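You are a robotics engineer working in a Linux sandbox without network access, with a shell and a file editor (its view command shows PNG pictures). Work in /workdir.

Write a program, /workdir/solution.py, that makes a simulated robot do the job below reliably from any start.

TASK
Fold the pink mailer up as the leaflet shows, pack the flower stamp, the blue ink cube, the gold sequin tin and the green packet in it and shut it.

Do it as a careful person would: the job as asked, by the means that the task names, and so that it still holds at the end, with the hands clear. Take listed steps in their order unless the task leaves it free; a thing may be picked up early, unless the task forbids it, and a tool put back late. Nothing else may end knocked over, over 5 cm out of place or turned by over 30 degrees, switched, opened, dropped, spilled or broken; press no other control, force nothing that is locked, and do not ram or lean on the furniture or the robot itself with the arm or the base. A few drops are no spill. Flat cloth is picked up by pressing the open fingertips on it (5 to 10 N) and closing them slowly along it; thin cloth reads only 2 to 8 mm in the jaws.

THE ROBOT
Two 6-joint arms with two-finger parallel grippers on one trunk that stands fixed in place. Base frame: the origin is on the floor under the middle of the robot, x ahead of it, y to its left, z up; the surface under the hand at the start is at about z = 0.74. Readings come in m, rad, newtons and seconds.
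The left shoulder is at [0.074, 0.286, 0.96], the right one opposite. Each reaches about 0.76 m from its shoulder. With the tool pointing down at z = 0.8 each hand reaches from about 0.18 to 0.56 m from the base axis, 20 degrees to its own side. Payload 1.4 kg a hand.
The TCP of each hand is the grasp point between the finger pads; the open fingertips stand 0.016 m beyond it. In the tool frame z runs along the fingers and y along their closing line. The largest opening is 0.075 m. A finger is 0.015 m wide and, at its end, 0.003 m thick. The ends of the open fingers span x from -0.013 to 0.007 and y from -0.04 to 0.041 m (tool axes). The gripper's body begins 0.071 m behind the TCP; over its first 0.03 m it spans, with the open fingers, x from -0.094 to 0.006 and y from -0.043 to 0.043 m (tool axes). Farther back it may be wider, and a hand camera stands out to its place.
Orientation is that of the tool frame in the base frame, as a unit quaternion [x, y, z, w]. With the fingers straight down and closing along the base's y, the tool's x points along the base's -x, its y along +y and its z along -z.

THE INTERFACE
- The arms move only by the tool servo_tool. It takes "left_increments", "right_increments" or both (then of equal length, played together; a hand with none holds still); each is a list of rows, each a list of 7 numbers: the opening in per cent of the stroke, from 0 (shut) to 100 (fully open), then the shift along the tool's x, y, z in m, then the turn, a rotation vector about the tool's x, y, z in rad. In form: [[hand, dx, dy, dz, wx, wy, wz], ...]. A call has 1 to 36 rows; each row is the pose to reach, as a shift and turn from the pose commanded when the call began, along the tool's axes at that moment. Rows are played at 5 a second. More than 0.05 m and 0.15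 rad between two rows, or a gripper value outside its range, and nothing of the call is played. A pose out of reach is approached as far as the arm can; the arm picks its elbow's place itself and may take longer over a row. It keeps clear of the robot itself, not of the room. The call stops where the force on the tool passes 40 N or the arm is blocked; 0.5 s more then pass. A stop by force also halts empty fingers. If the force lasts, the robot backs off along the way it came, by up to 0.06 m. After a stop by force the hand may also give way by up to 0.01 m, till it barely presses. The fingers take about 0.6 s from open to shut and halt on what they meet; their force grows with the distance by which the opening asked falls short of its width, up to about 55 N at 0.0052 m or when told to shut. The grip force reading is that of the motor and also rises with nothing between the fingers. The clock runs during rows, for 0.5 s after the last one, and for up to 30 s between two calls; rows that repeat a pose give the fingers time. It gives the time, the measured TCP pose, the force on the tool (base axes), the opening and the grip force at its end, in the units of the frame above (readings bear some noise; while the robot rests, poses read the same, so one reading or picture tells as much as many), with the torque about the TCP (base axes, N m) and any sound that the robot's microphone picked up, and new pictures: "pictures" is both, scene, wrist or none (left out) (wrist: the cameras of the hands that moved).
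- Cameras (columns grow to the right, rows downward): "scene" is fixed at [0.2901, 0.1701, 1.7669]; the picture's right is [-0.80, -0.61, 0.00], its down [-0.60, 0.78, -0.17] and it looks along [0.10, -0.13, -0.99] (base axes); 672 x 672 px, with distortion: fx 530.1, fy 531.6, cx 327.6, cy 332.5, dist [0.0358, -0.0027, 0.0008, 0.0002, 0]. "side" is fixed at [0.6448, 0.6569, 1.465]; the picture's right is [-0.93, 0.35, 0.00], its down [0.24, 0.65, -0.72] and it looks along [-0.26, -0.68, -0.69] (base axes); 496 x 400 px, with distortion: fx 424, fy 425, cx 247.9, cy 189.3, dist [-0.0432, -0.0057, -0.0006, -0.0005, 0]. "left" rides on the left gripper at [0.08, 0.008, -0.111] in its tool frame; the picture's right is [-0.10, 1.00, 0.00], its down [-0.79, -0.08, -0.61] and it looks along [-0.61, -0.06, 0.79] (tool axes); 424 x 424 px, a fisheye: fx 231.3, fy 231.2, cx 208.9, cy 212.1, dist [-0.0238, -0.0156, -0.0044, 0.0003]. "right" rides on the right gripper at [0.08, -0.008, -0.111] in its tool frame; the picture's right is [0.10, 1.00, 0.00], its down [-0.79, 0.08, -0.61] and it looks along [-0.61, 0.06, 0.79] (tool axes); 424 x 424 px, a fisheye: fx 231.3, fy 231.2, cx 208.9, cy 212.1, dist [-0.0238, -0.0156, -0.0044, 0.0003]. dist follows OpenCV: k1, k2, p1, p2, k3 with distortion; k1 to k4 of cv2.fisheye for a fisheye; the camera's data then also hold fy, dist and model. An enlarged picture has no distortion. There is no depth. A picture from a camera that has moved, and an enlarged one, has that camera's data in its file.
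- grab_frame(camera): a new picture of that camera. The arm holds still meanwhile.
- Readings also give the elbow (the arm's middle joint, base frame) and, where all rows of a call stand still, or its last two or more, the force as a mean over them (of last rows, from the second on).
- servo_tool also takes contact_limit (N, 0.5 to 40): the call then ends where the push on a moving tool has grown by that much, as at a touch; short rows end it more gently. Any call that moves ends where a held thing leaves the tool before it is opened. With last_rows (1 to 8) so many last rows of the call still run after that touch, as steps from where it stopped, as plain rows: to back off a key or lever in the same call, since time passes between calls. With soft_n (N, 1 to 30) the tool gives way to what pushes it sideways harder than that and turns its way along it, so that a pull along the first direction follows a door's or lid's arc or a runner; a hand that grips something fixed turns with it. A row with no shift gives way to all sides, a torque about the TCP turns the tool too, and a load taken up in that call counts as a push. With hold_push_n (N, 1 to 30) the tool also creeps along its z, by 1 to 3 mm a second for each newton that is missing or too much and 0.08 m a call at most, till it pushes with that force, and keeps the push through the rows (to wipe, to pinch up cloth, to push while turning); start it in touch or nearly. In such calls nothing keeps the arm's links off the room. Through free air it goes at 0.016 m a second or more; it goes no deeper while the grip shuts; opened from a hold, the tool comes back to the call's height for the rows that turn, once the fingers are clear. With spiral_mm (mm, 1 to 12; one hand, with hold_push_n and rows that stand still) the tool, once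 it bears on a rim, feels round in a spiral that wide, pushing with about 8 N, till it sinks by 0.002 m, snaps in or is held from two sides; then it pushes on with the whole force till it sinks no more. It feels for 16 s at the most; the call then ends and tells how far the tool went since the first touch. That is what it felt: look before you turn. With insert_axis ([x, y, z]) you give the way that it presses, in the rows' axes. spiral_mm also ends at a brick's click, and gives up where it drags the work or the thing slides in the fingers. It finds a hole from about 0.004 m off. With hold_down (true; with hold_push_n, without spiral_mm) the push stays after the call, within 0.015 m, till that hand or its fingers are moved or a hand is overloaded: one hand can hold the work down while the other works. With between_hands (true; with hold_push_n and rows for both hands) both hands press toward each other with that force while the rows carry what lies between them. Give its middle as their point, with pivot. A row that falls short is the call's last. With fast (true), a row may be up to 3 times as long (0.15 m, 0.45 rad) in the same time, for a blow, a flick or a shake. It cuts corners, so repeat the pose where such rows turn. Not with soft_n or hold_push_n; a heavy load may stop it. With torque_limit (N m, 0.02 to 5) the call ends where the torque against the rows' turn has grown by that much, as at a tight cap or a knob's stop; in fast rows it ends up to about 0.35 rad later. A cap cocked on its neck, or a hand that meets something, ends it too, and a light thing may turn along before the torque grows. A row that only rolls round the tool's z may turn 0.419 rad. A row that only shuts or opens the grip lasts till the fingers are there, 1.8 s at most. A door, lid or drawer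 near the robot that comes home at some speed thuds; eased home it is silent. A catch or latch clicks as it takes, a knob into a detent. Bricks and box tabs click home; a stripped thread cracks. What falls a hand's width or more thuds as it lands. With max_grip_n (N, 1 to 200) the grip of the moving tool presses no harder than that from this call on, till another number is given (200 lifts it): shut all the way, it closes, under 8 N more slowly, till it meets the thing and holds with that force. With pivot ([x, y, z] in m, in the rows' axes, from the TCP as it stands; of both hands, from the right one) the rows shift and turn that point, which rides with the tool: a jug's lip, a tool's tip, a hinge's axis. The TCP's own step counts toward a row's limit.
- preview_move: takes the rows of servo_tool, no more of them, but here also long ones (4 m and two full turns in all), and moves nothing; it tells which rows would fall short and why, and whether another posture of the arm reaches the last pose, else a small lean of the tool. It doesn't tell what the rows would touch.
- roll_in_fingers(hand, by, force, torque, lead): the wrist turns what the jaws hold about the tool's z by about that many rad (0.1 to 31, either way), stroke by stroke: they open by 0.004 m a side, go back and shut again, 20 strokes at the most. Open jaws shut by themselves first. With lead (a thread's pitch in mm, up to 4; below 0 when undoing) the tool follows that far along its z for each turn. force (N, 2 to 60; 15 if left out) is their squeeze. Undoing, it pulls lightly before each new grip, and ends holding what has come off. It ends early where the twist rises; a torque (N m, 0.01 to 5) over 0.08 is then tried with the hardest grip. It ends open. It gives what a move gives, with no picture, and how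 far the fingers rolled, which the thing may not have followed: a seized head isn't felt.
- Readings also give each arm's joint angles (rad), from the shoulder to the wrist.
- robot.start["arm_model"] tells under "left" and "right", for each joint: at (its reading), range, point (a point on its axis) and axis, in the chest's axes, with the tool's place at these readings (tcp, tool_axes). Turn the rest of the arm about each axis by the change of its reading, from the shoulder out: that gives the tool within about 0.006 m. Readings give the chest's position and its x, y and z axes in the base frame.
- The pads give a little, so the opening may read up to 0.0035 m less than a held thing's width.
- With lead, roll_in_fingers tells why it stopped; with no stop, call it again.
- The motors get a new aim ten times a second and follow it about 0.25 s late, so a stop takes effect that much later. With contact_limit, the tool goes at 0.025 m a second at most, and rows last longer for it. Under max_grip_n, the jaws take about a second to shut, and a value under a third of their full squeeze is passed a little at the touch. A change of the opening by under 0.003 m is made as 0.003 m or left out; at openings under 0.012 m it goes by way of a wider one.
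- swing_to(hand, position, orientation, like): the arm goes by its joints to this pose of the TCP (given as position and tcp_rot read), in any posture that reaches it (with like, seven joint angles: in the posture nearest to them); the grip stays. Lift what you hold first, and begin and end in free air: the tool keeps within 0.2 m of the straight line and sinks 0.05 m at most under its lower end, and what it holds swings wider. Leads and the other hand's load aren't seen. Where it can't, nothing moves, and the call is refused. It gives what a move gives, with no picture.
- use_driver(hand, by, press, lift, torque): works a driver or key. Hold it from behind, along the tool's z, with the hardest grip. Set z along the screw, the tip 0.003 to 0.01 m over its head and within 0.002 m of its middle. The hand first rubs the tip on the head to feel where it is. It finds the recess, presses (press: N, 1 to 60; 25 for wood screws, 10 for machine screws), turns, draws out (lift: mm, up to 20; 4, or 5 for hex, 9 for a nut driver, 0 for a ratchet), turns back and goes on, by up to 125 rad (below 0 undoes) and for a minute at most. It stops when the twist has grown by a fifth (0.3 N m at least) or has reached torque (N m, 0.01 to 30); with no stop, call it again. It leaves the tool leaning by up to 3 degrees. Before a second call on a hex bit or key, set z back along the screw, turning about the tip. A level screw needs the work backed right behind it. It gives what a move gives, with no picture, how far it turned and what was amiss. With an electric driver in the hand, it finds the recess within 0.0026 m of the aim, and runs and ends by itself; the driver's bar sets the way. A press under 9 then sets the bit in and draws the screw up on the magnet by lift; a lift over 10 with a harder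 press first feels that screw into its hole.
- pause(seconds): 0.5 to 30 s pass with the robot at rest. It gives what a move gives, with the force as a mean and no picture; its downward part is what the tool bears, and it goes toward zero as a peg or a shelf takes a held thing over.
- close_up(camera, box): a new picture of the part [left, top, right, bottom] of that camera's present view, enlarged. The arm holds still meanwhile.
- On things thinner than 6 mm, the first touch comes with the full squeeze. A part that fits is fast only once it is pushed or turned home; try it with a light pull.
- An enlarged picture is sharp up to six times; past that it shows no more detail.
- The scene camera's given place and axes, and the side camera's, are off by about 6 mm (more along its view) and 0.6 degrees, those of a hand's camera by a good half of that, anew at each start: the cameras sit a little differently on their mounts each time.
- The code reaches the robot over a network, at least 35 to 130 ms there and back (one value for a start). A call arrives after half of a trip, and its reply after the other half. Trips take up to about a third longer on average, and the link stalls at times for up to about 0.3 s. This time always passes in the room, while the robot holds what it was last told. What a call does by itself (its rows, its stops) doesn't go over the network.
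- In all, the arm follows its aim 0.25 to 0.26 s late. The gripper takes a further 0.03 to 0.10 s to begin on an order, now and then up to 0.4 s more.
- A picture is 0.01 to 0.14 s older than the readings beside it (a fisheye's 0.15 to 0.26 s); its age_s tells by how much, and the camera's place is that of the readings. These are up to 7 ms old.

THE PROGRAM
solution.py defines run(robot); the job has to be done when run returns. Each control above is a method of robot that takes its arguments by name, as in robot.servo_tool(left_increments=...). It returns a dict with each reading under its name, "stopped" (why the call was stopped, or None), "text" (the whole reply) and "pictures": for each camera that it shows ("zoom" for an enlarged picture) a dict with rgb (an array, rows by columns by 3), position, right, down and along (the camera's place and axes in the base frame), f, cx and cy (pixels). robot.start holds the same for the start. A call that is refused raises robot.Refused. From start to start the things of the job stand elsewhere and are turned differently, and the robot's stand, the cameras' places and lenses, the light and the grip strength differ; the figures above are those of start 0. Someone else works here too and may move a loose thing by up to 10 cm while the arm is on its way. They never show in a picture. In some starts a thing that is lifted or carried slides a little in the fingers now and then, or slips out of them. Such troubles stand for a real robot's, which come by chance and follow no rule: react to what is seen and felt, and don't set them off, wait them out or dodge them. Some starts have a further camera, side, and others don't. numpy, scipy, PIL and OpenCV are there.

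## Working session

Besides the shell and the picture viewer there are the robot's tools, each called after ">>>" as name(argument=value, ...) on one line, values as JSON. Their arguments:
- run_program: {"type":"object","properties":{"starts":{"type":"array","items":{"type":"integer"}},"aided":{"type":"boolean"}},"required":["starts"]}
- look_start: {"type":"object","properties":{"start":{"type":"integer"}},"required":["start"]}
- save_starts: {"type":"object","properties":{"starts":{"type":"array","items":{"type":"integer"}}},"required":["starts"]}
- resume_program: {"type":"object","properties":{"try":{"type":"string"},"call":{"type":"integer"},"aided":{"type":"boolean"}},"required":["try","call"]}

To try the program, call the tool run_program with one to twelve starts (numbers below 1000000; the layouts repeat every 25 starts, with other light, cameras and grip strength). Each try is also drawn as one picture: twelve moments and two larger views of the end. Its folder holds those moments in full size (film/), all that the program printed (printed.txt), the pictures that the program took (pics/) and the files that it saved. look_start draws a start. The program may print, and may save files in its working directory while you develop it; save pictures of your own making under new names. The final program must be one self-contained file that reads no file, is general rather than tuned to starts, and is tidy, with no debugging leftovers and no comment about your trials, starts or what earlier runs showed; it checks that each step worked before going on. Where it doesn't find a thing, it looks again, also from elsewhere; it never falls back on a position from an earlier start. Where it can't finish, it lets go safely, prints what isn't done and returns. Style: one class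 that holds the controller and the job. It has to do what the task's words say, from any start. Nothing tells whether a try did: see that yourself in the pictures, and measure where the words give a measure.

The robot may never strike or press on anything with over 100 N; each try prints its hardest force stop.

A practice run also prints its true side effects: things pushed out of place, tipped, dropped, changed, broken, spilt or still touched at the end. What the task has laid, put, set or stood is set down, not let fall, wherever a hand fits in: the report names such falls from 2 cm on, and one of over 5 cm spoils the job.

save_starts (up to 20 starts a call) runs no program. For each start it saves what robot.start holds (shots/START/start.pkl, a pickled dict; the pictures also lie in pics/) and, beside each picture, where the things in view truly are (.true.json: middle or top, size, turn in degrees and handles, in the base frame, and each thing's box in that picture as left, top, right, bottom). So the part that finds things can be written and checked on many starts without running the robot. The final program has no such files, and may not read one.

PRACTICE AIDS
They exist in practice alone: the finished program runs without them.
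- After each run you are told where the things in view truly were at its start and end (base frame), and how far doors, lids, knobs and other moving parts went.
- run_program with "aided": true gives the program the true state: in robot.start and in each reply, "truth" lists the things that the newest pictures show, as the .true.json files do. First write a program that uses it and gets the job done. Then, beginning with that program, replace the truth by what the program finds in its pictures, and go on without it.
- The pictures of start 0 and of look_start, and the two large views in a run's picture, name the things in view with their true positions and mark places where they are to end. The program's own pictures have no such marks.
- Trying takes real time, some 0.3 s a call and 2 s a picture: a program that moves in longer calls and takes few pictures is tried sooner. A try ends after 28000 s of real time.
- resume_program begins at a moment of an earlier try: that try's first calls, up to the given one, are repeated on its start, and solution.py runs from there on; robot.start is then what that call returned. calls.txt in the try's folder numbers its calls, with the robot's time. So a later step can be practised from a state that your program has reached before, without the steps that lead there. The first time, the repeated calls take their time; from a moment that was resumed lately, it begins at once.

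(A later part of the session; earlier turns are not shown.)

```bash
cd /workdir && cat src/a_base.py src/a_goods.py
```

```text
"""Folds the pink mailer up, packs the four goods in it and shuts it.

Lengths are in mm, forces in N and angles in degrees (joints and the state
estimate are in radians). The mailer's frame has its origin on the table under
the middle of its base, x toward the lid and y to the left. Waypoints in that
frame are written for the left hand and are mirrored for the right one.
"""
import itertools
import re
from types import SimpleNamespace

import cv2
import numpy as np
from scipy.spatial.transform import Rotation

TABLE = 740.0
X, Y, Z = np.eye(3)
NONE = np.zeros(3)
DOWN = np.diag([-1.0, 1.0, -1.0])
HANDS = ("left", "right")
OTHER = {"left": "right", "right": "left"}
MIRROR = {"left": np.eye(3), "right": np.diag([1.0, -1.0, 1.0])}


# ---------------------------------------------------------------- geometry

def vec(*values):
    return np.array(values, float)


def rotation(vector):
    return cv2.Rodrigues(np.asarray(vector, float))[0]


def rotvec(matrix):
    return Rotation.from_matrix(matrix).as_rotvec()


def Rx(angle):
    return rotation(X * np.radians(angle))


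def Ry(angle):
    return rotation(Y * np.radians(angle))


def Rz(angle):
    return rotation(Z * np.radians(angle))


def bearing(vector):
    return np.degrees(np.arctan2(vector[1], vector[0]))


def wrapped(angle):
    return (angle + 180) % 360 - 180


def sweep(first, last, pitch):
    """Values from first to last, no more than pitch apart."""
    return np.linspace(first, last, int(np.ceil(abs(last - first) / pitch)) + 1)


def arc(hinge, flat, angle, radius, behind=0.0):
    """A point on, or behind, a flap that lay along flat and has risen by angle."""
    c, s = np.cos(np.radians(angle)), np.sin(np.radians(angle))
    return hinge + radius * (flat * c + Z * s) + behind * (flat * s - Z * c)


def at(tip=None, turn=None, gap=None, push=None):
    """A waypoint: place, turn from fingers-down, opening and force. None keeps the last."""
    return tuple(None if part is None else np.asarray(part, float) for part in (tip, turn, gap, push))


def table_pose(x, y, heading):
    return vec(x, y, TABLE), Rz(heading)


# -------------------------------------------------------------- the mailer

def blank_panels():
    """Each panel of the die-cut blank with its parent, hinge and outline."""
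    def flipped(points):
        return [(x, -y) for x, y in points][::-1]

    notch = [(-124.3 + 11 * np.cos(a), 11 * np.sin(a)) for a in np.radians(sweep(90, -90, 30))]
    corner = [(277.5 + 22 * np.sin(a), 60.2 + 22 * np.cos(a)) for a in np.radians(sweep(90, 0, 22.5))]
    halves = {
        "base": (None, 0.0, 1, [(61.5, 98.2), (-61.5, 98.2)]),
        "front": ("base", -61.5, 1, [(-61.5, 94.8), (-124.3, 94.8)] + notch[:4]),
        "back": ("base", 61.5, -1, [(124.7, 94.8), (61.5, 94.8)]),
        "lid": ("back", 124.7, -1, [(243.8, 87.4), (124.7, 87.4)]),
        "tuck": ("lid", 243.8, -1, corner[::-1] + [(243.8, 82.2)]),
    }
    sides = {
        "front_ear": ("front", [(-122, 94.8), (-64.3, 94.8), (-64.3, 148), (-68, 152), (-106, 152), (-120, 127)]),
        "back_ear": ("back", [(64.3, 94.8), (122, 94.8), (120, 127), (106, 152), (68, 152), (64.3, 148)]),
        "outer": ("base", [(-61.5, 98.2), (61.5, 98.2), (62.8, 105), (62.8, 161.3), (-62.8, 161.3), (-62.8, 105)]),
        "top": ("outer", [(-58.7, 161.3), (58.7, 161.3), (58.4, 168.1), (-58.4, 168.1)]),
        "inner": ("top", [(-58.4, 168.1), (58.4, 168.1), (55.8, 228.5), (44.5, 228.5), (42.5, 231.5), (22.5, 231.5),
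                          (20.5, 228.5), (-20.5, 228.5), (-22.5, 231.5), (-42.5, 231.5), (-44.5, 228.5),
                          (-55.8, 228.5)]),
        "wing": ("lid", [(127, 87.4), (236, 87.4), (217.5, 140.5), (177, 140.5), (163, 132.5), (151, 124),
                         (139, 112.5), (132, 104), (128, 96)]),
    }
    panels = {name: panel(parent, vec(x, 0, 1.5), sign * Y, half + flipped(half))
              for name, (parent, x, sign, half) in halves.items()}
    for hand, sign in zip(HANDS, (1, -1)):
        for name, (parent, points) in sides.items():
            panels[f"{hand}_{name}"] = panel(f"{hand}_{parent}" if parent in sides else parent,
                                             vec(0, sign * points[0][1], 1.5), sign * X,
                                             points if sign > 0 else flipped(points))
    return panels


def panel(parent, hinge, axis, points):
    """A panel, with points along its rim and the outward direction at each."""
    corners = np.c_[np.array(points, float), np.full(len(points), 1.5)]
    rim, outward, outline = [], [], []
    for a, b in zip(corners, np.roll(corners, -1, 0)):
        length = np.linalg.norm(b - a)
        if length > 0.1:
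            count = max(1, round(length / 4))
            rim += [a + (b - a) * (i + 0.5) / count for i in range(count)]
            outward += [np.cross(b - a, Z) / length] * count
            outline += [a + (b - a) * t for t in sweep(0, 1, 15 / length)[:-1]]
    return SimpleNamespace(parent=parent, hinge=hinge, axis=axis, rim=np.array(rim),
                           outward=np.array(outward), outline=np.array(outline))


PANELS = blank_panels()
HINGES = list(PANELS)[1:]
SLOTS = [panel(None, NONE, X, [(x - 12.5, y - 2.2), (x - 12.5, y + 2.2), (x + 12.5, y + 2.2), (x + 12.5, y - 2.2)])
         for x in (-32.5, 32.5) for y in (-91.4, 91.4)]
FRONT_HINGE, BACK_HINGE = PANELS["front"].hinge, PANELS["back"].hinge
SIDE_HINGE, WING_HINGE = PANELS["left_outer"].hinge, PANELS["left_wing"].hinge


def hangs_on(name, hinge):
    return name is not None and (name == hinge or hangs_on(PANELS[name].parent, hinge))


def panel_pose(name, **angles):
    """The turn and shift that take a panel from the flat blank to its folded place."""
    flap = PANELS[name]
    if flap.parent is None:
        return np.eye(3), NONE
    turn, shift = panel_pose(flap.parent, **angles)
    fold = rotation(flap.axis * np.radians(angles.get(name, 0.0)))
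    return turn @ fold, turn @ (flap.hinge - fold @ flap.hinge) + shift


def on_panel(name, point, **angles):
    turn, shift = panel_pose(name, **angles)
    return turn @ point + shift


def crease_torque(angle, rest):
    """What it takes, in N mm, to bend a crease of the lid from its rest to an angle."""
    return 2.7 * min(angle - rest + 18, 0.45 * angle + 25)


# ---------------------------------------------------------------- the arms

FULL_GAP = 75.0
TIP, HEEL, PAD = vec(0, 0, 16), vec(6, 0, 16), vec(-5, 0, 2)
JOINT_STIFFNESS = vec(180, 280, 110, 11.5, 14, 9) * 1000
LINK_MASSES = vec(1.5, 1.0, 0.45, 0.4, 0.7)
MOVING_JOINTS = [0, 1, 3, 4, 5, 6]


def arm_chain(model, chest):
    def joints(key):
        return np.array(model[key], float)[MOVING_JOINTS]

    axes = joints("axis")
    return SimpleNamespace(at=joints("at"), range=joints("range"), points=1000 * (joints("point") + chest),
                           axes=axes / np.linalg.norm(axes, axis=1)[:, None],
                           tcp=1000 * (np.array(model["tcp"]) + chest),
                           turn=Rotation.from_matrix(np.array(model["tool_axes"]).T).as_matrix())


def forward(chain, joints):
    """The tool's place and turn, and a point and the axis of each joint."""
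    turn, shift, points, axes = np.eye(3), NONE, [], []
    for point, axis, change in zip(chain.points, chain.axes, joints - chain.at):
        points.append(turn @ point + shift)
        axes.append(turn @ axis)
        step = rotation(axis * change)
        shift = shift + turn @ (point - step @ point)
        turn = turn @ step
    return turn @ chain.tcp + shift, turn @ chain.turn, np.array(points), np.array(axes)


def inverse(chain, place, turn, joints, sag, spot):
    """Joints that bring a spot of the tool to a pose, and what is missed. The turn gives way first."""
    low, high = chain.range[:, 0] + 0.03, chain.range[:, 1] - 0.03
    low[2] = 0.55
    low, high = low + sag, high + sag
    for weight in (200.0, 15.0):
        for _ in range(25):
            tcp, now, points, axes = forward(chain, joints)
            here = tcp + now @ spot
            error = np.r_[place - here, weight * cv2.Rodrigues(turn @ now.T)[0].ravel()]
            if np.linalg.norm(error) < 0.1:
                return joints, 0.0, 0.0
            jacobian = np.c_[np.cross(axes, here - points), weight * axes].T
            free, damping = np.ones(6, bool), 2.5e-4 * weight ** 2 + error @ error
            for _ in range(3):
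                used = jacobian * free
                change = np.linalg.solve(used.T @ used + damping * np.eye(6), used.T @ error)
                stuck = ((joints <= low) & (change < 0)) | ((joints >= high) & (change > 0))
                if not (stuck & free).any():
                    break
                free &= ~stuck
            joints = np.clip(joints + change * min(1, 0.3 / (abs(change).max() + 1e-12)), low, high)
            if abs(change).max() < 1e-3:
                break
    return joints, np.linalg.norm(error[:3]), np.degrees(np.linalg.norm(error[3:]) / weight)


def weight_torques(chain, joints):
    """What the arm's own weight asks of joints two to five, in N m."""
    tcp, turn, points, axes = forward(chain, joints)
    middles = np.vstack([(points[1:4] + points[2:5]) / 2, points[4], tcp + turn @ vec(-44, 0, -90)])
    levers = [LINK_MASSES[j - 1:] @ (middles[j - 1:] - points[j]) for j in range(1, 5)]
    return -0.00981 * np.cross(axes[1:5], levers)[:, 2]


def pad_corner(turn, side, gap):
    """The lowest corner of the fingertip that stands on the given side."""
    tool = turn @ DOWN
    return vec(6 if tool[2, 0] < 0 else -4.9, np.sign(tool[:, 1] @ side) * gap / 2, 16)


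# ------------------------------------------------------------ the estimate

# Per arm: shift and turn of its mount, joint offsets, sag, shift and turn of its camera.
ARM_STATE = {"left": 0, "right": 21}
SCENE_STATE, BOX_STATE = 42, 48
HINGE_STATE = {name: 54 + i for i, name in enumerate(HINGES)}
STATE_SIZE = 54 + len(HINGES)


def first_estimate():
    state = np.zeros(STATE_SIZE)
    for first in ARM_STATE.values():
        state[first + 11:first + 15] = 0.0005, 0.0018, 0.008, 0.012
    state[BOX_STATE + 2] = TABLE
    arm = np.r_[8, 8, 4, np.radians([0.3, 0.6, 1, 1, 1, 2.5, 2.5, 2.5]), 0.001, 0.0015, 0.005, 0.008,
                4, 4, 4, np.radians([0.3] * 3)]
    spread = np.r_[arm, arm, 6, 6, 9, np.radians([0.6] * 3), 100, 100, 0.1, 1e-4, 1e-4, 0.3, [1e-3] * len(HINGES)]
    return state, np.diag(spread ** 2)


def robust_step(jacobian, misses, weight, scale, prior, pull):
    """One Gauss-Newton step with Cauchy weights; gives the step and the information after it."""
    step = np.zeros(jacobian.shape[1])
    for _ in range(5):
        weights = weight / (scale ** 2 + (misses - jacobian @ step) ** 2)
        information = jacobian.T @ (jacobian * weights[:, None]) + prior
        step = np.linalg.solve(information, jacobian.T @ (weights * misses) - prior @ pull)
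    return step, information


# ---------------------------------------------------------------- pictures

def project(view, points):
    x, y, z = ((np.reshape(points, (-1, 3)) - view["place"]) @ view["axes"]).T
    dist = view.get("dist")
    if view.get("model") == "fisheye":
        radius = np.hypot(x, y) + 1e-12
        angle = np.minimum(np.arctan2(radius, z), 1.35)
        scale = angle * np.polyval([*dist[::-1], 1], angle ** 2) / radius
        x, y = x * scale, y * scale
    else:
        x, y = x / np.maximum(z, 5), y / np.maximum(z, 5)
        if dist is not None:
            r2 = x * x + y * y
            scale = np.polyval([dist[4], dist[1], dist[0], 1], r2)
            x, y = (x * scale + 2 * dist[2] * x * y + dist[3] * (r2 + 2 * x * x),
                    y * scale + 2 * dist[3] * x * y + dist[2] * (r2 + 2 * y * y))
    return np.c_[view["f"] * x + view["cx"], view.get("fy", view["f"]) * y + view["cy"]]


def sample(image, pixels, outside=np.nan):
    pixels = pixels.astype(np.float32)
    return cv2.remap(image, pixels[..., 0], pixels[..., 1], cv2.INTER_LINEAR, borderValue=outside)


def from_above(view, image, xs, ys, height, outside=0.0):
    """An image laid out on a level grid, rows along x and columns along y."""
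    grid = np.stack(np.meshgrid(xs, ys, [height], indexing="ij"), -1)
    return sample(image, project(view, grid).reshape(len(xs), len(ys), 2), outside)


def fill(mask, pixels, value=1):
    cv2.fillPoly(mask, [np.round(np.clip(pixels, -3e3, 3e3) * 8).astype(np.int32)], value, cv2.LINE_8, 3)


def image_normals(view, points, along):
    """The pixels of points on an edge, and the edge's normal there."""
    pixels = project(view, points)
    tangent = project(view, points + along) - pixels
    return pixels, tangent[:, ::-1] * vec(1, -1) / (np.linalg.norm(tangent, axis=1)[:, None] + 1e-9)


def finger_edges(gap):
    """Points on the outline of the fingertips, the way each edge runs, and which finger it is of."""
    edges = [((6, 0, 16), (-4.9, 0, 16), 4), ((-4.9, 0, 16), (-16, 0, 4), 8), ((-16, 0, 4), (-26.6, 0, -13), 12),
             ((6, 2.9, 16), (6, 0, 16), 3), ((6, 7.66, -10.9), (6, 2.9, 16), 12),
             ((6, 15.6, -30), (6, 7.66, -10.9), 12)]
    points = np.vstack([a + np.outer(np.linspace(0.15, 0.85, n), np.subtract(b, a)) for a, b, n in edges])
    along = np.vstack([np.tile(np.subtract(b, a) / 100, (n, 1)) for a, b, n in edges])
    points, flip = points + Y * gap / 2, MIRROR["right"]
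    return np.r_[points, points @ flip], np.r_[along, along @ flip], np.repeat([1, -1], len(points))


def silhouette(view, poses):
    """The mask of the posed panels in a view."""
    mask = np.zeros(view["pink"].shape, np.uint8)
    for name, (turn, shift) in poses.items():
        outline = PANELS[name].outline @ turn.T + shift
        for face in (-1.5, 0, 1.5):
            fill(mask, project(view, outline + face * turn[:, 2]))
        if name == "base":
            for slot in SLOTS:
                fill(mask, project(view, slot.outline @ turn.T + shift), 0)
    return mask


def silhouette_edges(view, poses):
    """Rim points that stand against the background: place, pixel, outward normal and panel."""
    parts = []
    for name, flap in [*PANELS.items(), *(("base", slot) for slot in SLOTS)]:
        turn, shift = poses[name]
        rim, outward, face = flap.rim @ turn.T + shift, flap.outward @ turn.T, 1.5 * turn[:, 2]
        middle, normals = image_normals(view, rim, np.cross(turn[:, 2], outward))
        normals *= np.where(((project(view, rim + outward) - middle) * normals).sum(1) < 0, -1, 1)[:, None]
        rim = rim + np.where(((project(view, rim + face) - middle) * normals).sum(1) < 0, -1, 1)[:, None] * face
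        parts.append((rim, project(view, rim), normals, np.full(len(rim), name)))
    rim, pixels, normals, names = map(np.concatenate, zip(*parts))
    rays = rim - view["place"]
    beside = sample(silhouette(view, poses).astype(np.float32), pixels[:, None] + vec(1.8, 2.8)[:, None] * normals[:, None])
    keep = (rays @ view["axes"][:, 2] > 0.45 * np.linalg.norm(rays, axis=1)) & (beside.max(1) < 0.5)
    return rim[keep], pixels[keep], normals[keep], names[keep]


def pink_edges(view, pixels, normals, reach):
    """How far along each normal the pink ends, and whether it was seen to end against no hand."""
    offsets = np.arange(-reach - 2, reach + 2.01, 0.5)
    grid = pixels[:, None] + offsets[:, None] * normals[:, None]
    pink, light = sample(view["pink"], grid), sample(view["light"], grid)
    drop = np.nan_to_num(pink[:, :-4] - pink[:, 4:])
    drop[light[:, 4:] < 0.4 * light[:, :-4]] = 0
    offsets = offsets[2:-2]
    best = np.clip((drop * np.exp(-0.5 * (offsets / reach / 1.5) ** 2)).argmax(1), 1, len(offsets) - 2)
    before, peak, after = (drop[np.arange(len(best)), best + k] for k in (-1, 0, 1))
    fraction = np.clip(0.5 * (before - after) / np.minimum(before - 2 * peak + after, -1e-9), -1, 1)
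    return offsets[best] + 0.5 * fraction, peak > 0.05
# Colours are log(red / green), log(blue / green) and half the log of the lightness.
BLUE, LETTERS, GREEN, GOLD = (-0.24, 0.48, -0.13), (-0.1, 0.25, 0.05), (-0.3, -0.65, -0.18), (0.25, -0.65, -0.08)
WOOD, FLOWER, LABEL = (0.19, -0.33, 0.12), (0.28, -0.36, -0.5), (0.09, -0.17, 0.16)
SUPPORTS = {9.0: (0.19, -0.33, -0.03), 0.0: (-0.03, -0.14, -0.15), 3.0: (0.39, -0.03, -0.08)}
SHADE = (0.06, -0.08, -0.35)
GOODS_HEIGHT = 17.0


def oblong(length, width):
    return vec((1, 1, 0), (-1, 1, 0), (-1, -1, 0), (1, -1, 0)) * (length / 2, width / 2, 0)


def disc(width):
    return np.array([Rz(angle) @ X * width / 2 for angle in range(0, 360, 15)])


def good(size, row, column, *marks):
    """A thing to pack: its size, its slot in the box, and the shapes and colours of its body and print."""
    return SimpleNamespace(size=size, row=row, column=column, pitch=40 if row > 0 else 15,
                           marks=marks, round=len(marks[0][0]) > 4)


GOODS = {
    "flower stamp": good((50, 36), 1, 1, (oblong(50, 36), WOOD), (disc(21), FLOWER), (disc(6), WOOD)),
    "blue ink cube": good((36, 36), 1, -1, (oblong(36, 36), BLUE), (disc(22), LETTERS)),
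    "gold sequin tin": good((46, 46), -1, 1, (disc(46), GOLD), (disc(35), LABEL)),
    "green packet": good((54, 36), -1, -1, (oblong(54, 36), GREEN), (oblong(46, 28), LABEL)),
}


def tints(colour):
    red, green, blue = np.log(colour + 8).transpose(2, 0, 1)
    return np.dstack([red - green, blue - green, (red + green + blue) / 6])


def likeness(good, yaw, support, foot, pitch):
    """How a good looks on the level of its top, where its foot appears shifted."""
    half = int((np.hypot(*good.size) / 2 + 1) / pitch)
    image = np.full((6 * half + 3, 6 * half + 3, 3), SUPPORTS[support], np.float32)
    marks = [(shape @ Rz(yaw).T, colour) for shape, colour in good.marks]
    body, colour = marks[0]
    for shape, colour in [(np.vstack([body, body + foot]), np.add(colour, SHADE))] + marks:
        pixels = shape[:, 1::-1] * 3 / pitch + 3 * half + 1
        fill(image, cv2.convexHull(pixels.astype(np.float32))[:, 0], tuple(colour))
    return cv2.GaussianBlur(cv2.resize(image, None, fx=1 / 3, fy=1 / 3, interpolation=cv2.INTER_AREA), (0, 0), 2.4 / pitch)


def match_good(view, good, support, middle, reach, pitch, yaws):
    """The place around middle where a good fits a view best, with the share of its looks that is seen there."""
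    top = TABLE + support + GOODS_HEIGHT
    xs, ys = (middle[i] + np.arange(-reach - 36, reach + 37, pitch) for i in range(2))
    above = cv2.GaussianBlur(from_above(view, view["tints"], xs, ys, top), (0, 0), 1.2 / pitch)
    foot = (view["place"] - middle) * (1, 1, 0) * GOODS_HEIGHT / (view["place"][2] - TABLE - support)
    models = [likeness(good, yaw, support, foot, pitch) for yaw in yaws]
    half = len(models[0]) // 2
    mean, square = (cv2.blur(image, models[0].shape[:2])[half:-half, half:-half] for image in (above, above ** 2))
    off_colour = ((mean - models[0].mean((0, 1)))[..., :2] ** 2).sum(2)
    spread = np.sqrt((square - mean ** 2).sum(2) + 0.3 * off_colour + 0.003)
    scores = np.array([cv2.matchTemplate(above, model, cv2.TM_CCOEFF) / np.sqrt(model.var((0, 1)).sum())
                       for model in models]) / spread / (2 * half + 1) ** 2
    k, i, j = np.unravel_index(scores.argmax(), scores.shape)
    return SimpleNamespace(share=scores[k, i, j], yaw=yaws[k], place=vec(xs[i + half], ys[j + half], TABLE + support))


def support_at(view, place):
    """The height of what lies round a place, told by its colour."""
    ring = sample(view["tints"], project(view, place + disc(80))[None], 0.0)[0]
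    return min(SUPPORTS, key=lambda support: np.median(np.linalg.norm((ring - SUPPORTS[support])[:, :2], axis=1)))


def locate(view, good, middles, reach):
    """The best fit of a good within reach of any of some places."""
    rough = [match_good(view, good, support, middle, reach, 3.0, range(0, 180, 20))
             for middle in middles for support in SUPPORTS]
    rough.sort(key=lambda one: -one.share)
    return max((match_good(view, good, support_at(view, one.place), one.place, 18, 1.0, range(0, 180, 5))
                for one in rough[:3]), key=lambda one: one.share)


def hand_clearance(tip, turn, gap, points):
    """How far some points stay from the blocks that make up fingers, gripper and camera."""
    blocks = [((-20, 6), gap / 2 + 6, (0, 29)), ((-60, 6), gap / 2 + 12, (29, 42)), ((-92, 6), gap / 2 + 16, (42, 87)),
              ((-94, 35), 43, (87, 235)), ((0, 107), 25, (118, 140))]
    local = (points - tip) @ turn * (1, 1, -1)
    return min(np.maximum(vec(xs[0], -y, zs[0]) - local, local - vec(xs[1], y, zs[1])).max(1).min()
               for xs, y, zs in blocks)


WHOLE_TABLE = [vec(x, y, TABLE) for x in (240, 430, 620) for y in range(-500, 600, 190)]
ASIDE = {"left": at((300, 400, 980), DOWN, FULL_GAP), "right": at((280, -330, 980), DOWN, FULL_GAP)}
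AHEAD = {"left": at((460, 400, 940), Ry(-15) @ DOWN, FULL_GAP), "right": at((470, -350, 940), Ry(-15) @ DOWN, FULL_GAP)}
```

```bash
cd /workdir && cat src/b_control.py
```

```text
class Packer:
    """Drives the two arms, keeps an estimate of them and of the mailer, and does the job."""

    def __init__(self, robot):
        self.robot = robot
        self.reading = dict(robot.start)
        chest = np.array(robot.start["chest position"])
        self.chains = {hand: arm_chain(robot.start["arm_model"][hand], chest) for hand in HANDS}
        self.state, self.covariance = first_estimate()
        self.joints, self.sent, self.pushes, self.astray = {}, {}, {}, set()
        self.gaps = {hand: FULL_GAP for hand in HANDS}
        self.spots = {hand: TIP for hand in HANDS}
        self.lose_command()
        self.clicks = 0
        self.locked = set()
        self.room = None
        self.places = {}
        self.goods = {}

    # ------------------------------------------------------------ readings

    def call(self, name, **arguments):
        try:
            reply = getattr(self.robot, name)(**arguments)
        except self.robot.Refused as refusal:
            raise RuntimeError(f"{name} was refused: {refusal}") from refusal
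        self.reading.update(reply)
        self.clicks += str(reply.get("heard")).count("click")
        return reply

    def read_joints(self, hand):
        return np.array(self.reading[f"{hand}_joint angles"], float)[MOVING_JOINTS]

    def read_pose(self, hand):
        return (1000 * np.array(self.reading[f"{hand}_position"]),
                Rotation.from_quat(self.reading[f"{hand}_tcp_rot"]).as_matrix())

    def gap(self, hand):
        return 1000 * self.reading[f"{hand}_finger_gap"]

    def borne(self, hand):
        """The upward force on a hand."""
        return self.reading[f"{hand}_contact_force"][2]

    # ----------------------------------------- where the hands truly stand

    def sag(self, hand, torques, state):
        arm = state[ARM_STATE[hand]:]
        return np.r_[0, arm[6:11]] + np.r_[0, arm[11:15] * torques, 0]

    def tool_pose(self, hand, joints, state=None, torques=None):
        """The true pose of a tool whose motors read these joints."""
        state = self.state if state is None else state
        chain, arm = self.chains[hand], state[ARM_STATE[hand]:]
        torques = weight_torques(chain, joints) if torques is None else torques
        tcp, turn = forward(chain, joints + self.sag(hand, torques, state))[:2]
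        mount = rotation(arm[3:6])
        return mount @ (tcp - chain.points[0]) + chain.points[0] + arm[:3], mount @ turn

    def solve(self, hand, place, turn, joints):
        """Motor angles that truly bring the hand's spot to a pose, and what is missed."""
        chain, arm = self.chains[hand], self.state[ARM_STATE[hand]:]
        back = rotation(arm[3:6]).T
        sag = self.sag(hand, weight_torques(chain, joints), self.state)
        place = back @ (place - chain.points[0] - arm[:3]) + chain.points[0]
        joints, short, askew = inverse(chain, place, back @ turn, joints + sag, sag, self.spots[hand])
        return joints - self.sag(hand, weight_torques(chain, joints - sag), self.state), short, askew

    def aim(self, hand):
        tcp, turn = self.tool_pose(hand, self.joints[hand])
        return tcp + turn @ self.spots[hand], turn

    def spot(self, hand):
        tcp, turn = self.tool_pose(hand, self.read_joints(hand))
        return tcp + turn @ self.spots[hand], turn

    def use(self, hand, spot):
        """Names the point of the tool that the next waypoints are for."""
        self.spots[hand] = MIRROR[hand] @ spot

    def local(self, hand, point):
        origin, axes = self.box_pose()
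        return (point - origin) @ axes @ MIRROR[hand]

    def in_base(self, hand, waypoint, pose=None):
        origin, axes = pose or self.box_pose()
        axes = axes @ MIRROR[hand]
        tip, turn, gap, push = waypoint
        return at(None if tip is None else origin + axes @ tip,
                  None if turn is None else axes @ turn @ MIRROR[hand] @ DOWN,
                  gap, None if push is None else axes @ push)

    def reaches(self, hand, place, turn, spare=15.0):
        """Whether a pose in the base frame is within easy reach, with the wrist clear of the trunk."""
        outward = Rz(bearing(place - self.chains[hand].points[0])) @ X
        easy = vec(np.radians(bearing(outward)), 0.7, 1.6, 0.9, 1.57, 0.0)
        _, short, askew = self.solve(hand, place + spare * outward, turn, easy)
        return short < 1 and askew < 0.5 and (place - 190 * turn[:, 2])[0] > 205

    def posture(self, hand, tips, turns):
        """The first of some turns with which the hand reaches all the tips."""
        for turn in turns:
            if all(self.reaches(hand, *self.in_base(hand, at(tip, turn))[:2]) for tip in tips):
                return turn
        raise RuntimeError(f"the {hand} hand does not reach the mailer")

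    # -------------------------------------------------------------- moving

    def lose_command(self):
        """Goes on from the readings where the commanded pose is not known."""
        for hand in HANDS:
            self.joints[hand], self.sent[hand] = self.read_joints(hand), self.read_pose(hand)
            self.pushes[hand] = NONE
            self.astray.add(hand)

    def regain_command(self, hand):
        """Makes the commanded pose known again. The hand must be in free air."""
        if hand in self.astray:
            tcp, turn = forward(self.chains[hand], self.joints[hand])[:2]
            self.call("swing_to", hand=hand, position=(tcp / 1000).tolist(),
                      orientation=Rotation.from_matrix(turn).as_quat().tolist())
            self.sent[hand] = tcp, turn
            self.astray.discard(hand)

    def interpolate(self, ways, step, swing):
        """Cuts the hands' ways into rows; the hands pass their waypoints together."""
        now = {hand: (*self.aim(hand), self.gaps[hand], self.pushes[hand]) for hand in ways}
        rows = {hand: [] for hand in ways}
        for waypoints in itertools.zip_longest(*ways.values(), fillvalue=at()):
            goals = {hand: [old if new is None else new for old, new in zip(now[hand], waypoint)]
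                     for hand, waypoint in zip(ways, waypoints)}
            changes = {hand: (goal[0] - now[hand][0], rotvec(now[hand][1].T @ goal[1]),
                              goal[2] - now[hand][2], goal[3] - now[hand][3]) for hand, goal in goals.items()}
            count = max(1, *(int(np.ceil(np.linalg.norm(part) / most - 1e-6)) for change in changes.values()
                             for part, most in zip(change, (step, np.radians(swing), FULL_GAP, 4.0))))
            for hand, (shift, twist, opening, force) in changes.items():
                tip, turn, gap, push = now[hand]
                rows[hand] += [(tip + t * shift, turn @ rotation(t * twist), gap + t * opening, push + t * force)
                               for t in np.arange(1, count + 1) / count]
            now = goals
        return rows

    def commands(self, hand, rows):
        """The pose to command for each row: the soft joints are led by what its force takes."""
        chain, joints, poses = self.chains[hand], self.joints[hand], []
        for tip, turn, gap, push in rows:
            joints, short, askew = self.solve(hand, tip, turn, joints)
            if short > 4 or askew > 25:
                raise RuntimeError(f"a place is out of the {hand} hand's reach")
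            tcp, tool, points, axes = forward(chain, joints)
            lead = np.cross(axes, tcp + tool @ self.spots[hand] - points) @ push / JOINT_STIFFNESS
            poses.append((*forward(chain, joints + lead)[:2], float(gap)))
        return poses, joints

    def play(self, poses, options):
        """Sends poses to the robot, with rows put in between where two lie far apart."""
        rows, last = {hand: [] for hand in poses}, dict(self.sent)
        for row in zip(*poses.values()):
            changes = {hand: (tcp - last[hand][0], rotvec(last[hand][1].T @ turn), gap)
                       for hand, (tcp, turn, gap) in zip(poses, row)}
            count = 1 + max(int(max(np.linalg.norm(shift) / 49, np.linalg.norm(twist) / 0.148))
                            for shift, twist, _ in changes.values())
            for hand, (shift, twist, gap) in changes.items():
                tcp, turn = last[hand]
                rows[hand] += [(tcp + t * shift, turn @ rotation(t * twist), gap) for t in np.arange(1, count + 1) / count]
                last[hand] = rows[hand][-1][:2]
        for first in range(0, len(next(iter(rows.values()))), 36):
            increments = {}
            for hand in rows:
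                origin, axes = self.sent[hand]
                increments[f"{hand}_increments"] = [
                    np.r_[np.clip(100 * gap / FULL_GAP, 0, 100), (tcp - origin) @ axes / 1000, rotvec(axes.T @ turn)].tolist()
                    for tcp, turn, gap in rows[hand][first:first + 36]]
            reply = self.call("servo_tool", **increments, **options)
            if reply["stopped"] and "left the tool" in reply["stopped"]:
                done = first + int(re.search(r"row (\d+)", reply["stopped"]).group(1)) - 1
                self.astray.update(rows)
                self.sent.update({hand: self.read_pose(hand) for hand in rows})
                return self.play({hand: rows[hand][done:] for hand in rows}, options)
            if reply["stopped"] or "out of reach" in reply["text"]:
                self.lose_command()
                raise RuntimeError(reply["stopped"] or "a pose was out of reach")
            self.sent.update({hand: rows[hand][first:first + 36][-1][:2] for hand in rows})

    def travel(self, ways, step=25.0, swing=6.3, dwell=0, grip=None):
        """Moves hands through waypoints in the base frame."""
        rows = self.interpolate(ways, step, swing)
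        plans = {hand: self.commands(hand, rows[hand]) for hand in rows}
        for hand in rows:
            self.joints[hand], self.gaps[hand], self.pushes[hand] = plans[hand][1], *rows[hand][-1][2:]
        self.play({hand: poses + poses[-1:] * dwell for hand, (poses, _) in plans.items()},
                  {} if grip is None else {"max_grip_n": grip})

    def together(self, ways, **options):
        self.travel({hand: [self.in_base(hand, waypoint) for waypoint in way] for hand, way in ways.items()}, **options)

    def go(self, hand, *way, **options):
        self.together({hand: way}, **options)

    def wait(self, seconds):
        self.call("pause", seconds=seconds)
```

```bash
cd /workdir && cat src/c_vision.py src/e_pack.py
```

```text
    # -------------------------------------------------------------- seeing

    def box_pose(self, state=None):
        box = (self.state if state is None else state)[BOX_STATE:]
        return box[:3].copy(), rotation([box[3], box[4], 0]) @ rotation(box[5] * Z)

    def box_place(self):
        """The mailer's x, y and heading."""
        box = self.state[BOX_STATE:]
        return vec(box[0], box[1], wrapped(np.degrees(box[5])))

    def angle(self, name):
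        return np.degrees(self.state[HINGE_STATE[name]])

    def panel_poses(self, state):
        origin, axes = self.box_pose(state)
        angles = {name: np.degrees(state[i]) for name, i in HINGE_STATE.items()}
        poses = {name: panel_pose(name, **angles) for name in PANELS}
        return {name: (axes @ turn, axes @ shift + origin) for name, (turn, shift) in poses.items()}

    def assume(self, index, value, spread):
        self.covariance[index, :] = self.covariance[:, index] = 0
        self.state[index], self.covariance[index, index] = value, spread ** 2

    def assume_place(self, place, spread=15.0):
        self.assume(BOX_STATE, place[0], spread)
        self.assume(BOX_STATE + 1, place[1], spread)
        self.assume(BOX_STATE + 5, np.radians(place[2]), spread / 150)

    def assume_angles(self, angles, spread=4.0):
        for name, angle in angles.items():
            self.assume(HINGE_STATE[name], np.radians(angle), np.radians(spread))

    def picture(self, camera, box=None):
        """A new picture, with its pinkness and with what the arm read at the time."""
        if box is None:
            shot = self.call("grab_frame", camera=camera)["pictures"][camera]
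        else:
            shot = self.call("close_up", camera=camera, box=[int(edge) for edge in box])["pictures"]["zoom"]
        colour = cv2.GaussianBlur(shot["rgb"].astype(np.float32), (0, 0), 0.7)
        light = colour.sum(2)
        picture = dict(shot, camera=camera, colour=colour, light=light,
                       pink=(light - 3 * colour[..., 1]) / (light + 40),
                       told=(1000 * np.asarray(shot["position"]), np.c_[shot["right"], shot["down"], shot["along"]]))
        if camera in HANDS:
            joints, (tcp, turn) = self.read_joints(camera), self.read_pose(camera)
            place, axes = picture["told"]
            picture.update(joints=joints, torques=weight_torques(self.chains[camera], joints),
                           mount=((place - tcp) @ turn, turn.T @ axes))
        return picture

    def camera_pose(self, picture, state):
        camera = picture["camera"]
        if camera not in HANDS:
            place, axes = picture["told"]
            return place + state[SCENE_STATE:SCENE_STATE + 3], rotation(state[SCENE_STATE + 3:SCENE_STATE + 6]) @ axes
        tcp, turn = self.tool_pose(camera, picture["joints"], state, picture["torques"])
        place, axes = picture["mount"]
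        arm = state[ARM_STATE[camera]:]
        return tcp + turn @ (place + arm[15:18]), turn @ rotation(arm[18:21]) @ axes

    def view(self, picture, state=None, play=np.zeros(6)):
        place, axes = self.camera_pose(picture, self.state if state is None else state)
        return dict(picture, place=place + play[:3], axes=rotation(play[3:]) @ axes)

    def fit_fingers(self, hand):
        """Finds how a hand's camera sits from the outline of its own fingertips."""
        picture = self.picture(hand, (120, 140, 300, 320))
        points, along, finger = finger_edges(self.gap(hand))
        light = cv2.GaussianBlur(picture["light"], (0, 0), 0.7)
        mount = slice(ARM_STATE[hand] + 15, ARM_STATE[hand] + 21)
        state, prior = self.state.copy(), np.linalg.inv(self.covariance)

        def seated(error):
            return dict(picture, place=picture["mount"][0] + error[:3], axes=rotation(error[3:]) @ picture["mount"][1])

        for reach in (30, 30, 20, 12, 8, 5, 4, 4):
            pixels, normals = image_normals(seated(state[mount]), points, along)
            normals *= -finger[:, None]
            offsets = np.arange(-reach - 2, reach + 2.01, 0.25)
            profile = sample(light, pixels[:, None] + offsets[:, None] * normals[:, None])
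            rise = np.nan_to_num(profile[:, 8:] - profile[:, :-8])
            jacobian = np.zeros((len(points), STATE_SIZE))
            jacobian[:, mount] = np.transpose([((project(seated(state[mount] + nudge), points) - pixels) * normals).sum(1)
                                               for nudge in 1e-5 * np.eye(6)]) / 1e-5
            step, information = robust_step(jacobian, offsets[4:-4][rise.argmax(1)], 0.5 * (rise.max(1) > 25),
                                            max(0.7, reach / 4), prior, state - self.state)
            state += step
        self.state, self.covariance = state, np.linalg.inv(information)

    def edge_terms(self, picture, state, first, poses, reach):
        """The misses of the mailer's outline in a picture and how they change with the state."""
        view = self.view(picture, state, state[first:first + 6])
        rim, pixels, normals, names = silhouette_edges(view, poses)
        if len(rim) < 3:
            return np.zeros((0, len(state))), np.zeros(0)
        misses, seen = pink_edges(view, pixels, normals, reach)
        rim, pixels, normals, names = rim[seen], pixels[seen], normals[seen], names[seen]
        slope = np.transpose([((project(view, rim + 0.1 * axis) - pixels) * normals).sum(1) for axis in (X, Y, Z)]) / 0.1
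        by_camera = -np.c_[slope, np.cross(rim - view["place"], slope)]
        jacobian = np.zeros((len(rim), len(state)))
        jacobian[:, first:first + 6] = by_camera
        place, axes = self.camera_pose(picture, state)
        own = ARM_STATE.get(picture["camera"], SCENE_STATE)
        for i in range(own, own + (21 if picture["camera"] in HANDS else 6)):
            nudged = state.copy()
            nudged[i] += 1e-5
            new_place, new_axes = self.camera_pose(picture, nudged)
            twist = new_axes @ np.linalg.inv(axes)
            jacobian[:, i] = by_camera @ np.r_[new_place - place, twist[2, 1], twist[0, 2], twist[1, 0]] / 1e-5
        jacobian[:, BOX_STATE:BOX_STATE + 6] = np.c_[slope, np.cross(rim - self.box_pose(state)[0], slope)]
        for hinge, i in HINGE_STATE.items():
            moves = np.isin(names, [name for name in PANELS if hangs_on(name, hinge)])
            turn, shift = poses[hinge]
            levers = rim[moves] - turn @ PANELS[hinge].hinge - shift
            jacobian[moves, i] = np.cross(levers, slope[moves]) @ turn @ PANELS[hinge].axis
        return jacobian, misses[seen]

    def fit(self, pictures, reaches):
        """Fits arms, cameras and mailer to its outline; gives the new estimate and the share of edges that agree."""
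        start = np.r_[self.state, np.zeros(6 * len(pictures))]
        play = np.concatenate([np.repeat((0.6, 0.002) if picture["camera"] in HANDS else (0.2, 0.0003), 3)
                               for picture in pictures])
        prior = np.diag(np.r_[np.zeros(STATE_SIZE), play ** -2])
        prior[:STATE_SIZE, :STATE_SIZE] = np.linalg.inv(self.covariance)
        state = start.copy()
        for reach in reaches:
            poses = self.panel_poses(state)
            jacobian, misses = map(np.concatenate, zip(*(
                self.edge_terms(picture, state, STATE_SIZE + 6 * k, poses, reach) for k, picture in enumerate(pictures))))
            step, information = robust_step(jacobian, misses, 0.3, max(0.6, reach / 4), prior, state - start)
            state += step
        covariance = np.linalg.inv(information)[:STATE_SIZE, :STATE_SIZE]
        return state[:STATE_SIZE], covariance, (abs(misses) < 1.2).sum() / (len(misses) + 20)

    def agreement(self, views, state):
        """How much pink, less how much table, the mailer would cover in the views."""
        poses = self.panel_poses(state)
        return sum(float(view["evidence"][silhouette(view, poses) > 0].sum()) for view in views)

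    def evidence(self, picture):
        pink = picture["pink"]
        return dict(self.view(picture), evidence=np.clip(pink / 0.04 - 1, 0, 1) - np.clip(-pink / 0.03 - 0.3, 0, 1))

    def search_hinge(self, pictures, name, low, high):
        views, trial = [self.evidence(picture) for picture in pictures], self.state.copy()
        scores = {}
        for angle in sweep(low, high, 4):
            trial[HINGE_STATE[name]] = np.radians(angle)
            scores[angle] = self.agreement(views, trial) - 0.3 * abs(angle - self.angle(name))
        self.assume_angles({name: max(scores, key=scores.get)})

    def search_box(self, picture, headings):
        """Finds the mailer, in its present shape, anywhere on the table in a scene picture."""
        view, pitch = self.evidence(picture), 4.0
        xs, ys = np.arange(-200, 1100, pitch), np.arange(-700, 900, pitch)
        evidence = from_above(view, view["evidence"], xs, ys, TABLE)
        around, trial, best = np.arange(-320, 321, pitch), self.state.copy(), (0.0, None)
        x, y = trial[BOX_STATE:BOX_STATE + 2]
        for heading in headings:
            trial[BOX_STATE + 5] = np.radians(heading)
            mask = silhouette(view, self.panel_poses(trial)).astype(np.float32)
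            shape = from_above(view, mask, x + around, y + around, TABLE)
            scores = cv2.matchTemplate(evidence, shape, cv2.TM_CCORR)
            i, j = np.unravel_index(scores.argmax(), scores.shape)
            if scores[i, j] > max(best[0], 0.25 * shape.sum()):
                best = scores[i, j], (xs[i] - around[0], ys[j] - around[0], heading)
        if best[1] is None:
            raise RuntimeError("the mailer is not seen")
        return vec(*best[1])

    def follow_box(self, scene, spread):
        """Loosens the mailer's place by spread, or takes a new one if it has been moved."""
        place = self.box_place()
        found = self.search_box(scene, place[2] + sweep(-28, 28, 4))
        if np.linalg.norm((found - place) * (1, 1, 2)) > 15:
            self.assume_place(found)
        else:
            for i, more in ((BOX_STATE, spread), (BOX_STATE + 1, spread), (BOX_STATE + 5, spread / 150)):
                self.covariance[i, i] += more ** 2

    def look(self, **loose):
        """Measures the mailer's place and its hinges; loose ones are sought between two angles."""
        pictures = [self.picture(camera) for camera in ("scene",) + HANDS]
        self.follow_box(pictures[0], 8.0)
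        self.assume_angles({name: self.angle(name) for name in HINGES if abs(self.angle(name)) > 3}, 3.0)
        self.assume_angles(dict.fromkeys(self.locked, 90), 0.5)
        for reaches in ((20, 14, 10, 6), (8, 6, 4, 3, 3)):
            for name, (low, high) in loose.items():
                if name not in self.locked:
                    self.search_hinge(pictures, name, low, high)
            state, covariance, share = self.fit(pictures, reaches)
            self.state[BOX_STATE:] = state[BOX_STATE:]
        if share < 0.5:
            raise RuntimeError("the mailer does not look as expected")
        self.state, self.covariance = state, covariance

    def map_room(self, picture):
        """For each spot of the table, the distance to the nearest thing other than the blank."""
        view = self.view(picture)
        red, green = picture["colour"][..., 0], picture["colour"][..., 1]
        warmth = (red - green) / (red + green + 25)
        blank = silhouette(view, self.panel_poses(self.state))
        margin, ring = (cv2.dilate(blank, np.ones((size, size), np.uint8)) for size in (9, 41))
        table = np.percentile(warmth[ring > margin], 25)
        taken = ((warmth > table + 0.06) & (margin == 0)).astype(np.uint8)
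        for hand in HANDS:
            tcp, _, points, _ = forward(self.chains[hand], self.read_joints(hand))
            for a, b, radius in zip(points[1:5], [*points[2:5], tcp], (70, 60, 70, 115)):
                ends = np.round(project(view, [a, b])).astype(int).tolist()
                cv2.line(taken, *ends, 0, int(2 * radius * view["f"] / np.linalg.norm(a - view["place"])))
        taken = from_above(view, taken, np.arange(0, 1000, 4.0), np.arange(-500, 700, 4.0), TABLE)
        taken = cv2.morphologyEx(taken, cv2.MORPH_OPEN, np.ones((4, 4), np.uint8))
        self.room = 4 * cv2.distanceTransform(1 - taken, cv2.DIST_L2, 5) - 4 * cv2.distanceTransform(taken, cv2.DIST_L2, 5)

    def clearance(self, place, points):
        origin, axes = table_pose(*place)
        x, y, _ = (points @ axes.T + origin).T
        return sample(self.room, np.c_[(y + 500) / 4, x / 4][None], 0.0).min()

    # -------------------------------------------------------------- packing

    def goods_view(self, camera):
        picture = self.picture(camera)
        return dict(self.view(picture), tints=tints(picture["colour"]))

    def see(self, name, view, middles):
        """Notes where a good lies, if a view shows it near one of some places."""
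        sight = np.inf if view["camera"] == "scene" else 330
        middles = [middle for middle in middles if np.linalg.norm((middle - view["place"])[:2]) < sight]
        found = locate(view, GOODS[name], middles, 100) if middles else None
        if found is None or found.share < (0.5 if np.linalg.norm(found.place - middles[0]) < 15 else 0.62):
            return False
        self.goods[name] = found
        return True

    def find(self, *names):
        """Looks for goods, and from elsewhere for those that stay hidden."""
        for poses in (None, ASIDE, AHEAD):
            if poses:
                self.rest(*HANDS)
                self.travel({hand: [poses[hand]] for hand in HANDS}, step=45, swing=8, dwell=1)
            for camera in ("scene", "right", "left"):
                view = self.goods_view(camera)
                names = [name for name in names
                         if not (name in self.goods and self.see(name, view, [self.goods[name].place])
                                 or self.see(name, view, WHOLE_TABLE))]
                if not names:
                    return
        if not all(name in self.goods and self.is_packed(name) for name in names):
            raise RuntimeError(f"the {' and the '.join(names)} cannot be seen")

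    def is_packed(self, name):
        x, y, _ = self.local("left", self.goods[name].place)
        return abs(x) < 56 and abs(y) < 86

    def box_points(self):
        return np.vstack([PANELS[name].rim @ turn.T + shift for name, (turn, shift) in self.panel_poses(self.state).items()])

    def choose_grip(self, name, box_points, hands=HANDS):
        """The best way to take a good: within reach, clear of box and other goods, and leaning as its slot asks."""
        good, seen, grips = GOODS[name], self.goods[name], []
        others = [other.place + GOODS_HEIGHT * Z + disc(max(GOODS[its].size)) for its, other in self.goods.items() if its != name]
        points = np.vstack([box_points, *others])
        points = points[np.linalg.norm((points - seen.place)[:, :2], axis=1) < 260]
        for hand, yaw in itertools.product(hands, seen.yaw + np.arange(0, 360, 10)):
            off_course = abs(wrapped(yaw - bearing(seen.place - self.chains[hand].points[0])))
            askew = 0 if good.round else abs((yaw - seen.yaw + 45) % 90 - 45)
            if askew > 20 or off_course > 75 or (MIRROR[hand] @ seen.place)[1] < -130:
                continue
            gap = min(FULL_GAP, max(good.size) + 20 + askew / 2)
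            for pitch in sweep(0, 48, 4):
                tip, turn = seen.place + Z * (2.5 + 6 * np.sin(np.radians(pitch))), Rz(yaw) @ Ry(-pitch) @ DOWN
                room = hand_clearance(tip, turn, gap, points) if len(points) else np.inf
                cramped = max(0, 8 - room) + max(0, 232 - (tip - 190 * turn[:, 2])[0])
                cost = 0.7 * abs(pitch - good.pitch) + 1.5 * askew + 0.25 * off_course + 4 * cramped
                grips.append(SimpleNamespace(hand=hand, tip=tip, turn=turn, gap=gap, pitch=pitch, room=room, cost=cost))
        for hand in hands:
            self.use(hand, TIP)
        return next((grip for grip in sorted(grips, key=lambda grip: grip.cost)
                     if self.reaches(grip.hand, grip.tip, grip.turn, 3)), None)

    def approach(self, name):
        """Hovers over a good till it is seen where it was expected; gives the grip for it."""
        expected = None
        for _ in range(6):
            grip = self.choose_grip(name, self.box_points())
            if grip is None:
                raise RuntimeError(f"the {name} is out of reach")
            self.rest(OTHER[grip.hand])
            self.travel({grip.hand: [at(grip.tip + (60 + grip.pitch) * Z, grip.turn, grip.gap)]}, step=40, swing=8, dwell=2, grip=200)
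            if expected is not None and np.linalg.norm(expected - self.goods[name].place) < 20:
                return grip
            expected = self.goods[name].place
            if not self.see(name, self.goods_view(grip.hand), [expected]):
                self.rest(grip.hand)
                self.find(name)
        raise RuntimeError(f"the {name} is not where it is expected")

    def pick(self, name):
        grip = self.approach(name)
        hand = grip.hand
        self.travel({hand: [at(grip.tip + 30 * Z), at(grip.tip + 12 * Z), at(grip.tip)]}, step=15, dwell=1)
        self.travel({hand: [at(gap=0)]}, dwell=5, grip=15)
        grip.width, grip.length = sorted(GOODS[name].size, key=lambda side: abs(side - self.gap(hand)))
        self.check_hold(grip)
        self.travel({hand: [at(grip.tip + 30 * Z)]}, step=15)
        self.check_hold(grip)
        return grip

    def check_hold(self, grip):
        if not grip.width - 8 < self.gap(grip.hand) < grip.width + 8:
            raise RuntimeError(f"the {grip.hand} hand does not hold the good")

    def set_down(self, grip, tip):
        """Lowers a held good till it bears, lets go of it and lifts the hand."""
        hand = grip.hand
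        for height in (12, 5, 0, -3):
            self.travel({hand: [at(tip + height * Z)]}, step=8, dwell=1)
            if self.borne(hand) > 12:
                break
        self.travel({hand: [at(gap=max(self.gap(hand), grip.width) + 9)]}, dwell=3, grip=200)
        self.rise(hand, 100)

    def carry(self, name, deliver):
        """Picks a good up and has it delivered; after trouble it is set down where it was taken."""
        grip = self.pick(name)
        try:
            deliver(name, grip)
        except RuntimeError:
            if grip.width - 8 < self.gap(grip.hand) < grip.width + 3:
                self.rise(grip.hand, 100)
                self.travel({grip.hand: [at(grip.tip + 90 * Z, grip.turn)]})
                self.set_down(grip, grip.tip)
            raise

    def park(self, name, grip):
        """Sets a held good down on a free spot on its hand's side."""
        wanted, options = {"left": ((340, 540), (sweep(320, 440, 20), sweep(520, 600, 20))),
                           "right": ((460, -280), (sweep(360, 560, 20), sweep(-400, -200, 20)))}[grip.hand]
        others = [other.place[:2] for its, other in self.goods.items() if its != name]
        free = [(x, y) for x, y in itertools.product(*options) if np.linalg.norm(vec(x, y) - others, axis=1).min() > 90]
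        x, y = min(free, key=lambda spot: np.linalg.norm(np.subtract(spot, wanted))
                   + 12 * max(0.0, 15 - self.clearance((*spot, 0), disc(100))))
        tip = vec(x, y, grip.tip[2] - self.goods[name].place[2] + TABLE)
        turn = Rz(bearing(tip - self.chains[grip.hand].points[0])) @ Ry(-min(grip.pitch, 40)) @ DOWN
        self.travel({grip.hand: [at(vec(440, (grip.tip[1] + y) / 2, tip[2] + 45)), at(tip + 30 * Z, turn)]})
        self.check_hold(grip)
        self.set_down(grip, tip)
        self.goods[name].place = vec(x, y, TABLE)

    def fetch_far_goods(self):
        """Moves goods aside that the raised lid would later shield from the hands."""
        origin, axes = table_pose(*self.places["pack"])
        poses = {name: panel_pose(name, back=90, lid=-15) for name in ("lid", "tuck", "left_wing", "right_wing")}
        lid = np.vstack([(PANELS[name].rim @ turn.T + shift) @ axes.T + origin for name, (turn, shift) in poses.items()])
        self.find(*GOODS)
        for name in sorted(GOODS, key=lambda name: self.goods[name].place[0]):
            side = "left" if self.goods[name].place[1] > origin[1] + 100 else "right"
            grip = self.choose_grip(name, lid, [side])
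            if grip is None or grip.room < 0:
                self.carry(name, self.park)
                self.rest(*HANDS)
                self.find(name)

    def put_in(self, name, grip):
        """Takes a held good over the side wall and sets it down in its slot."""
        hand, good = grip.hand, GOODS[name]
        beside = vec(-25, max(200, self.local(hand, grip.tip)[1]), 45)
        self.go(hand, at(beside * (1, 0, 1) + Y * min(beside[1], 230), Ry(-good.pitch)), dwell=1)
        self.check_hold(grip)
        self.look()
        slot = MIRROR[hand] @ vec(3 + good.row * (51 - grip.length / 2), 34 * good.column, 3 + grip.tip[2] - self.goods[name].place[2])
        over = slot + vec(-10 * good.row, 0, 88)
        turn = self.posture(hand, (slot, over), (Rz(-yaw) @ Ry(-good.pitch - more) for more in (0, 5, 10) for yaw in (0, 8, 16)))
        self.go(hand, at((-25, 170, over[2]), turn), at(over * (0, 1, 1) - 25 * X), at(over))
        self.check_hold(grip)
        self.go(hand, at(over - 62 * Z), step=15)
        self.set_down(grip, self.in_base(hand, at(slot))[0])
        self.goods[name].place = self.in_base(hand, at(slot * (1, 1, 0)))[0]
        self.go(hand, at((-25, 100, 115)))

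    def pack(self, name):
        self.find(name)
        if not self.is_packed(name):
            self.carry(name, self.put_in)
            self.rest(*HANDS)
            self.find(name)
        if not self.is_packed(name):
            raise RuntimeError(f"the {name} is not in the box")
```

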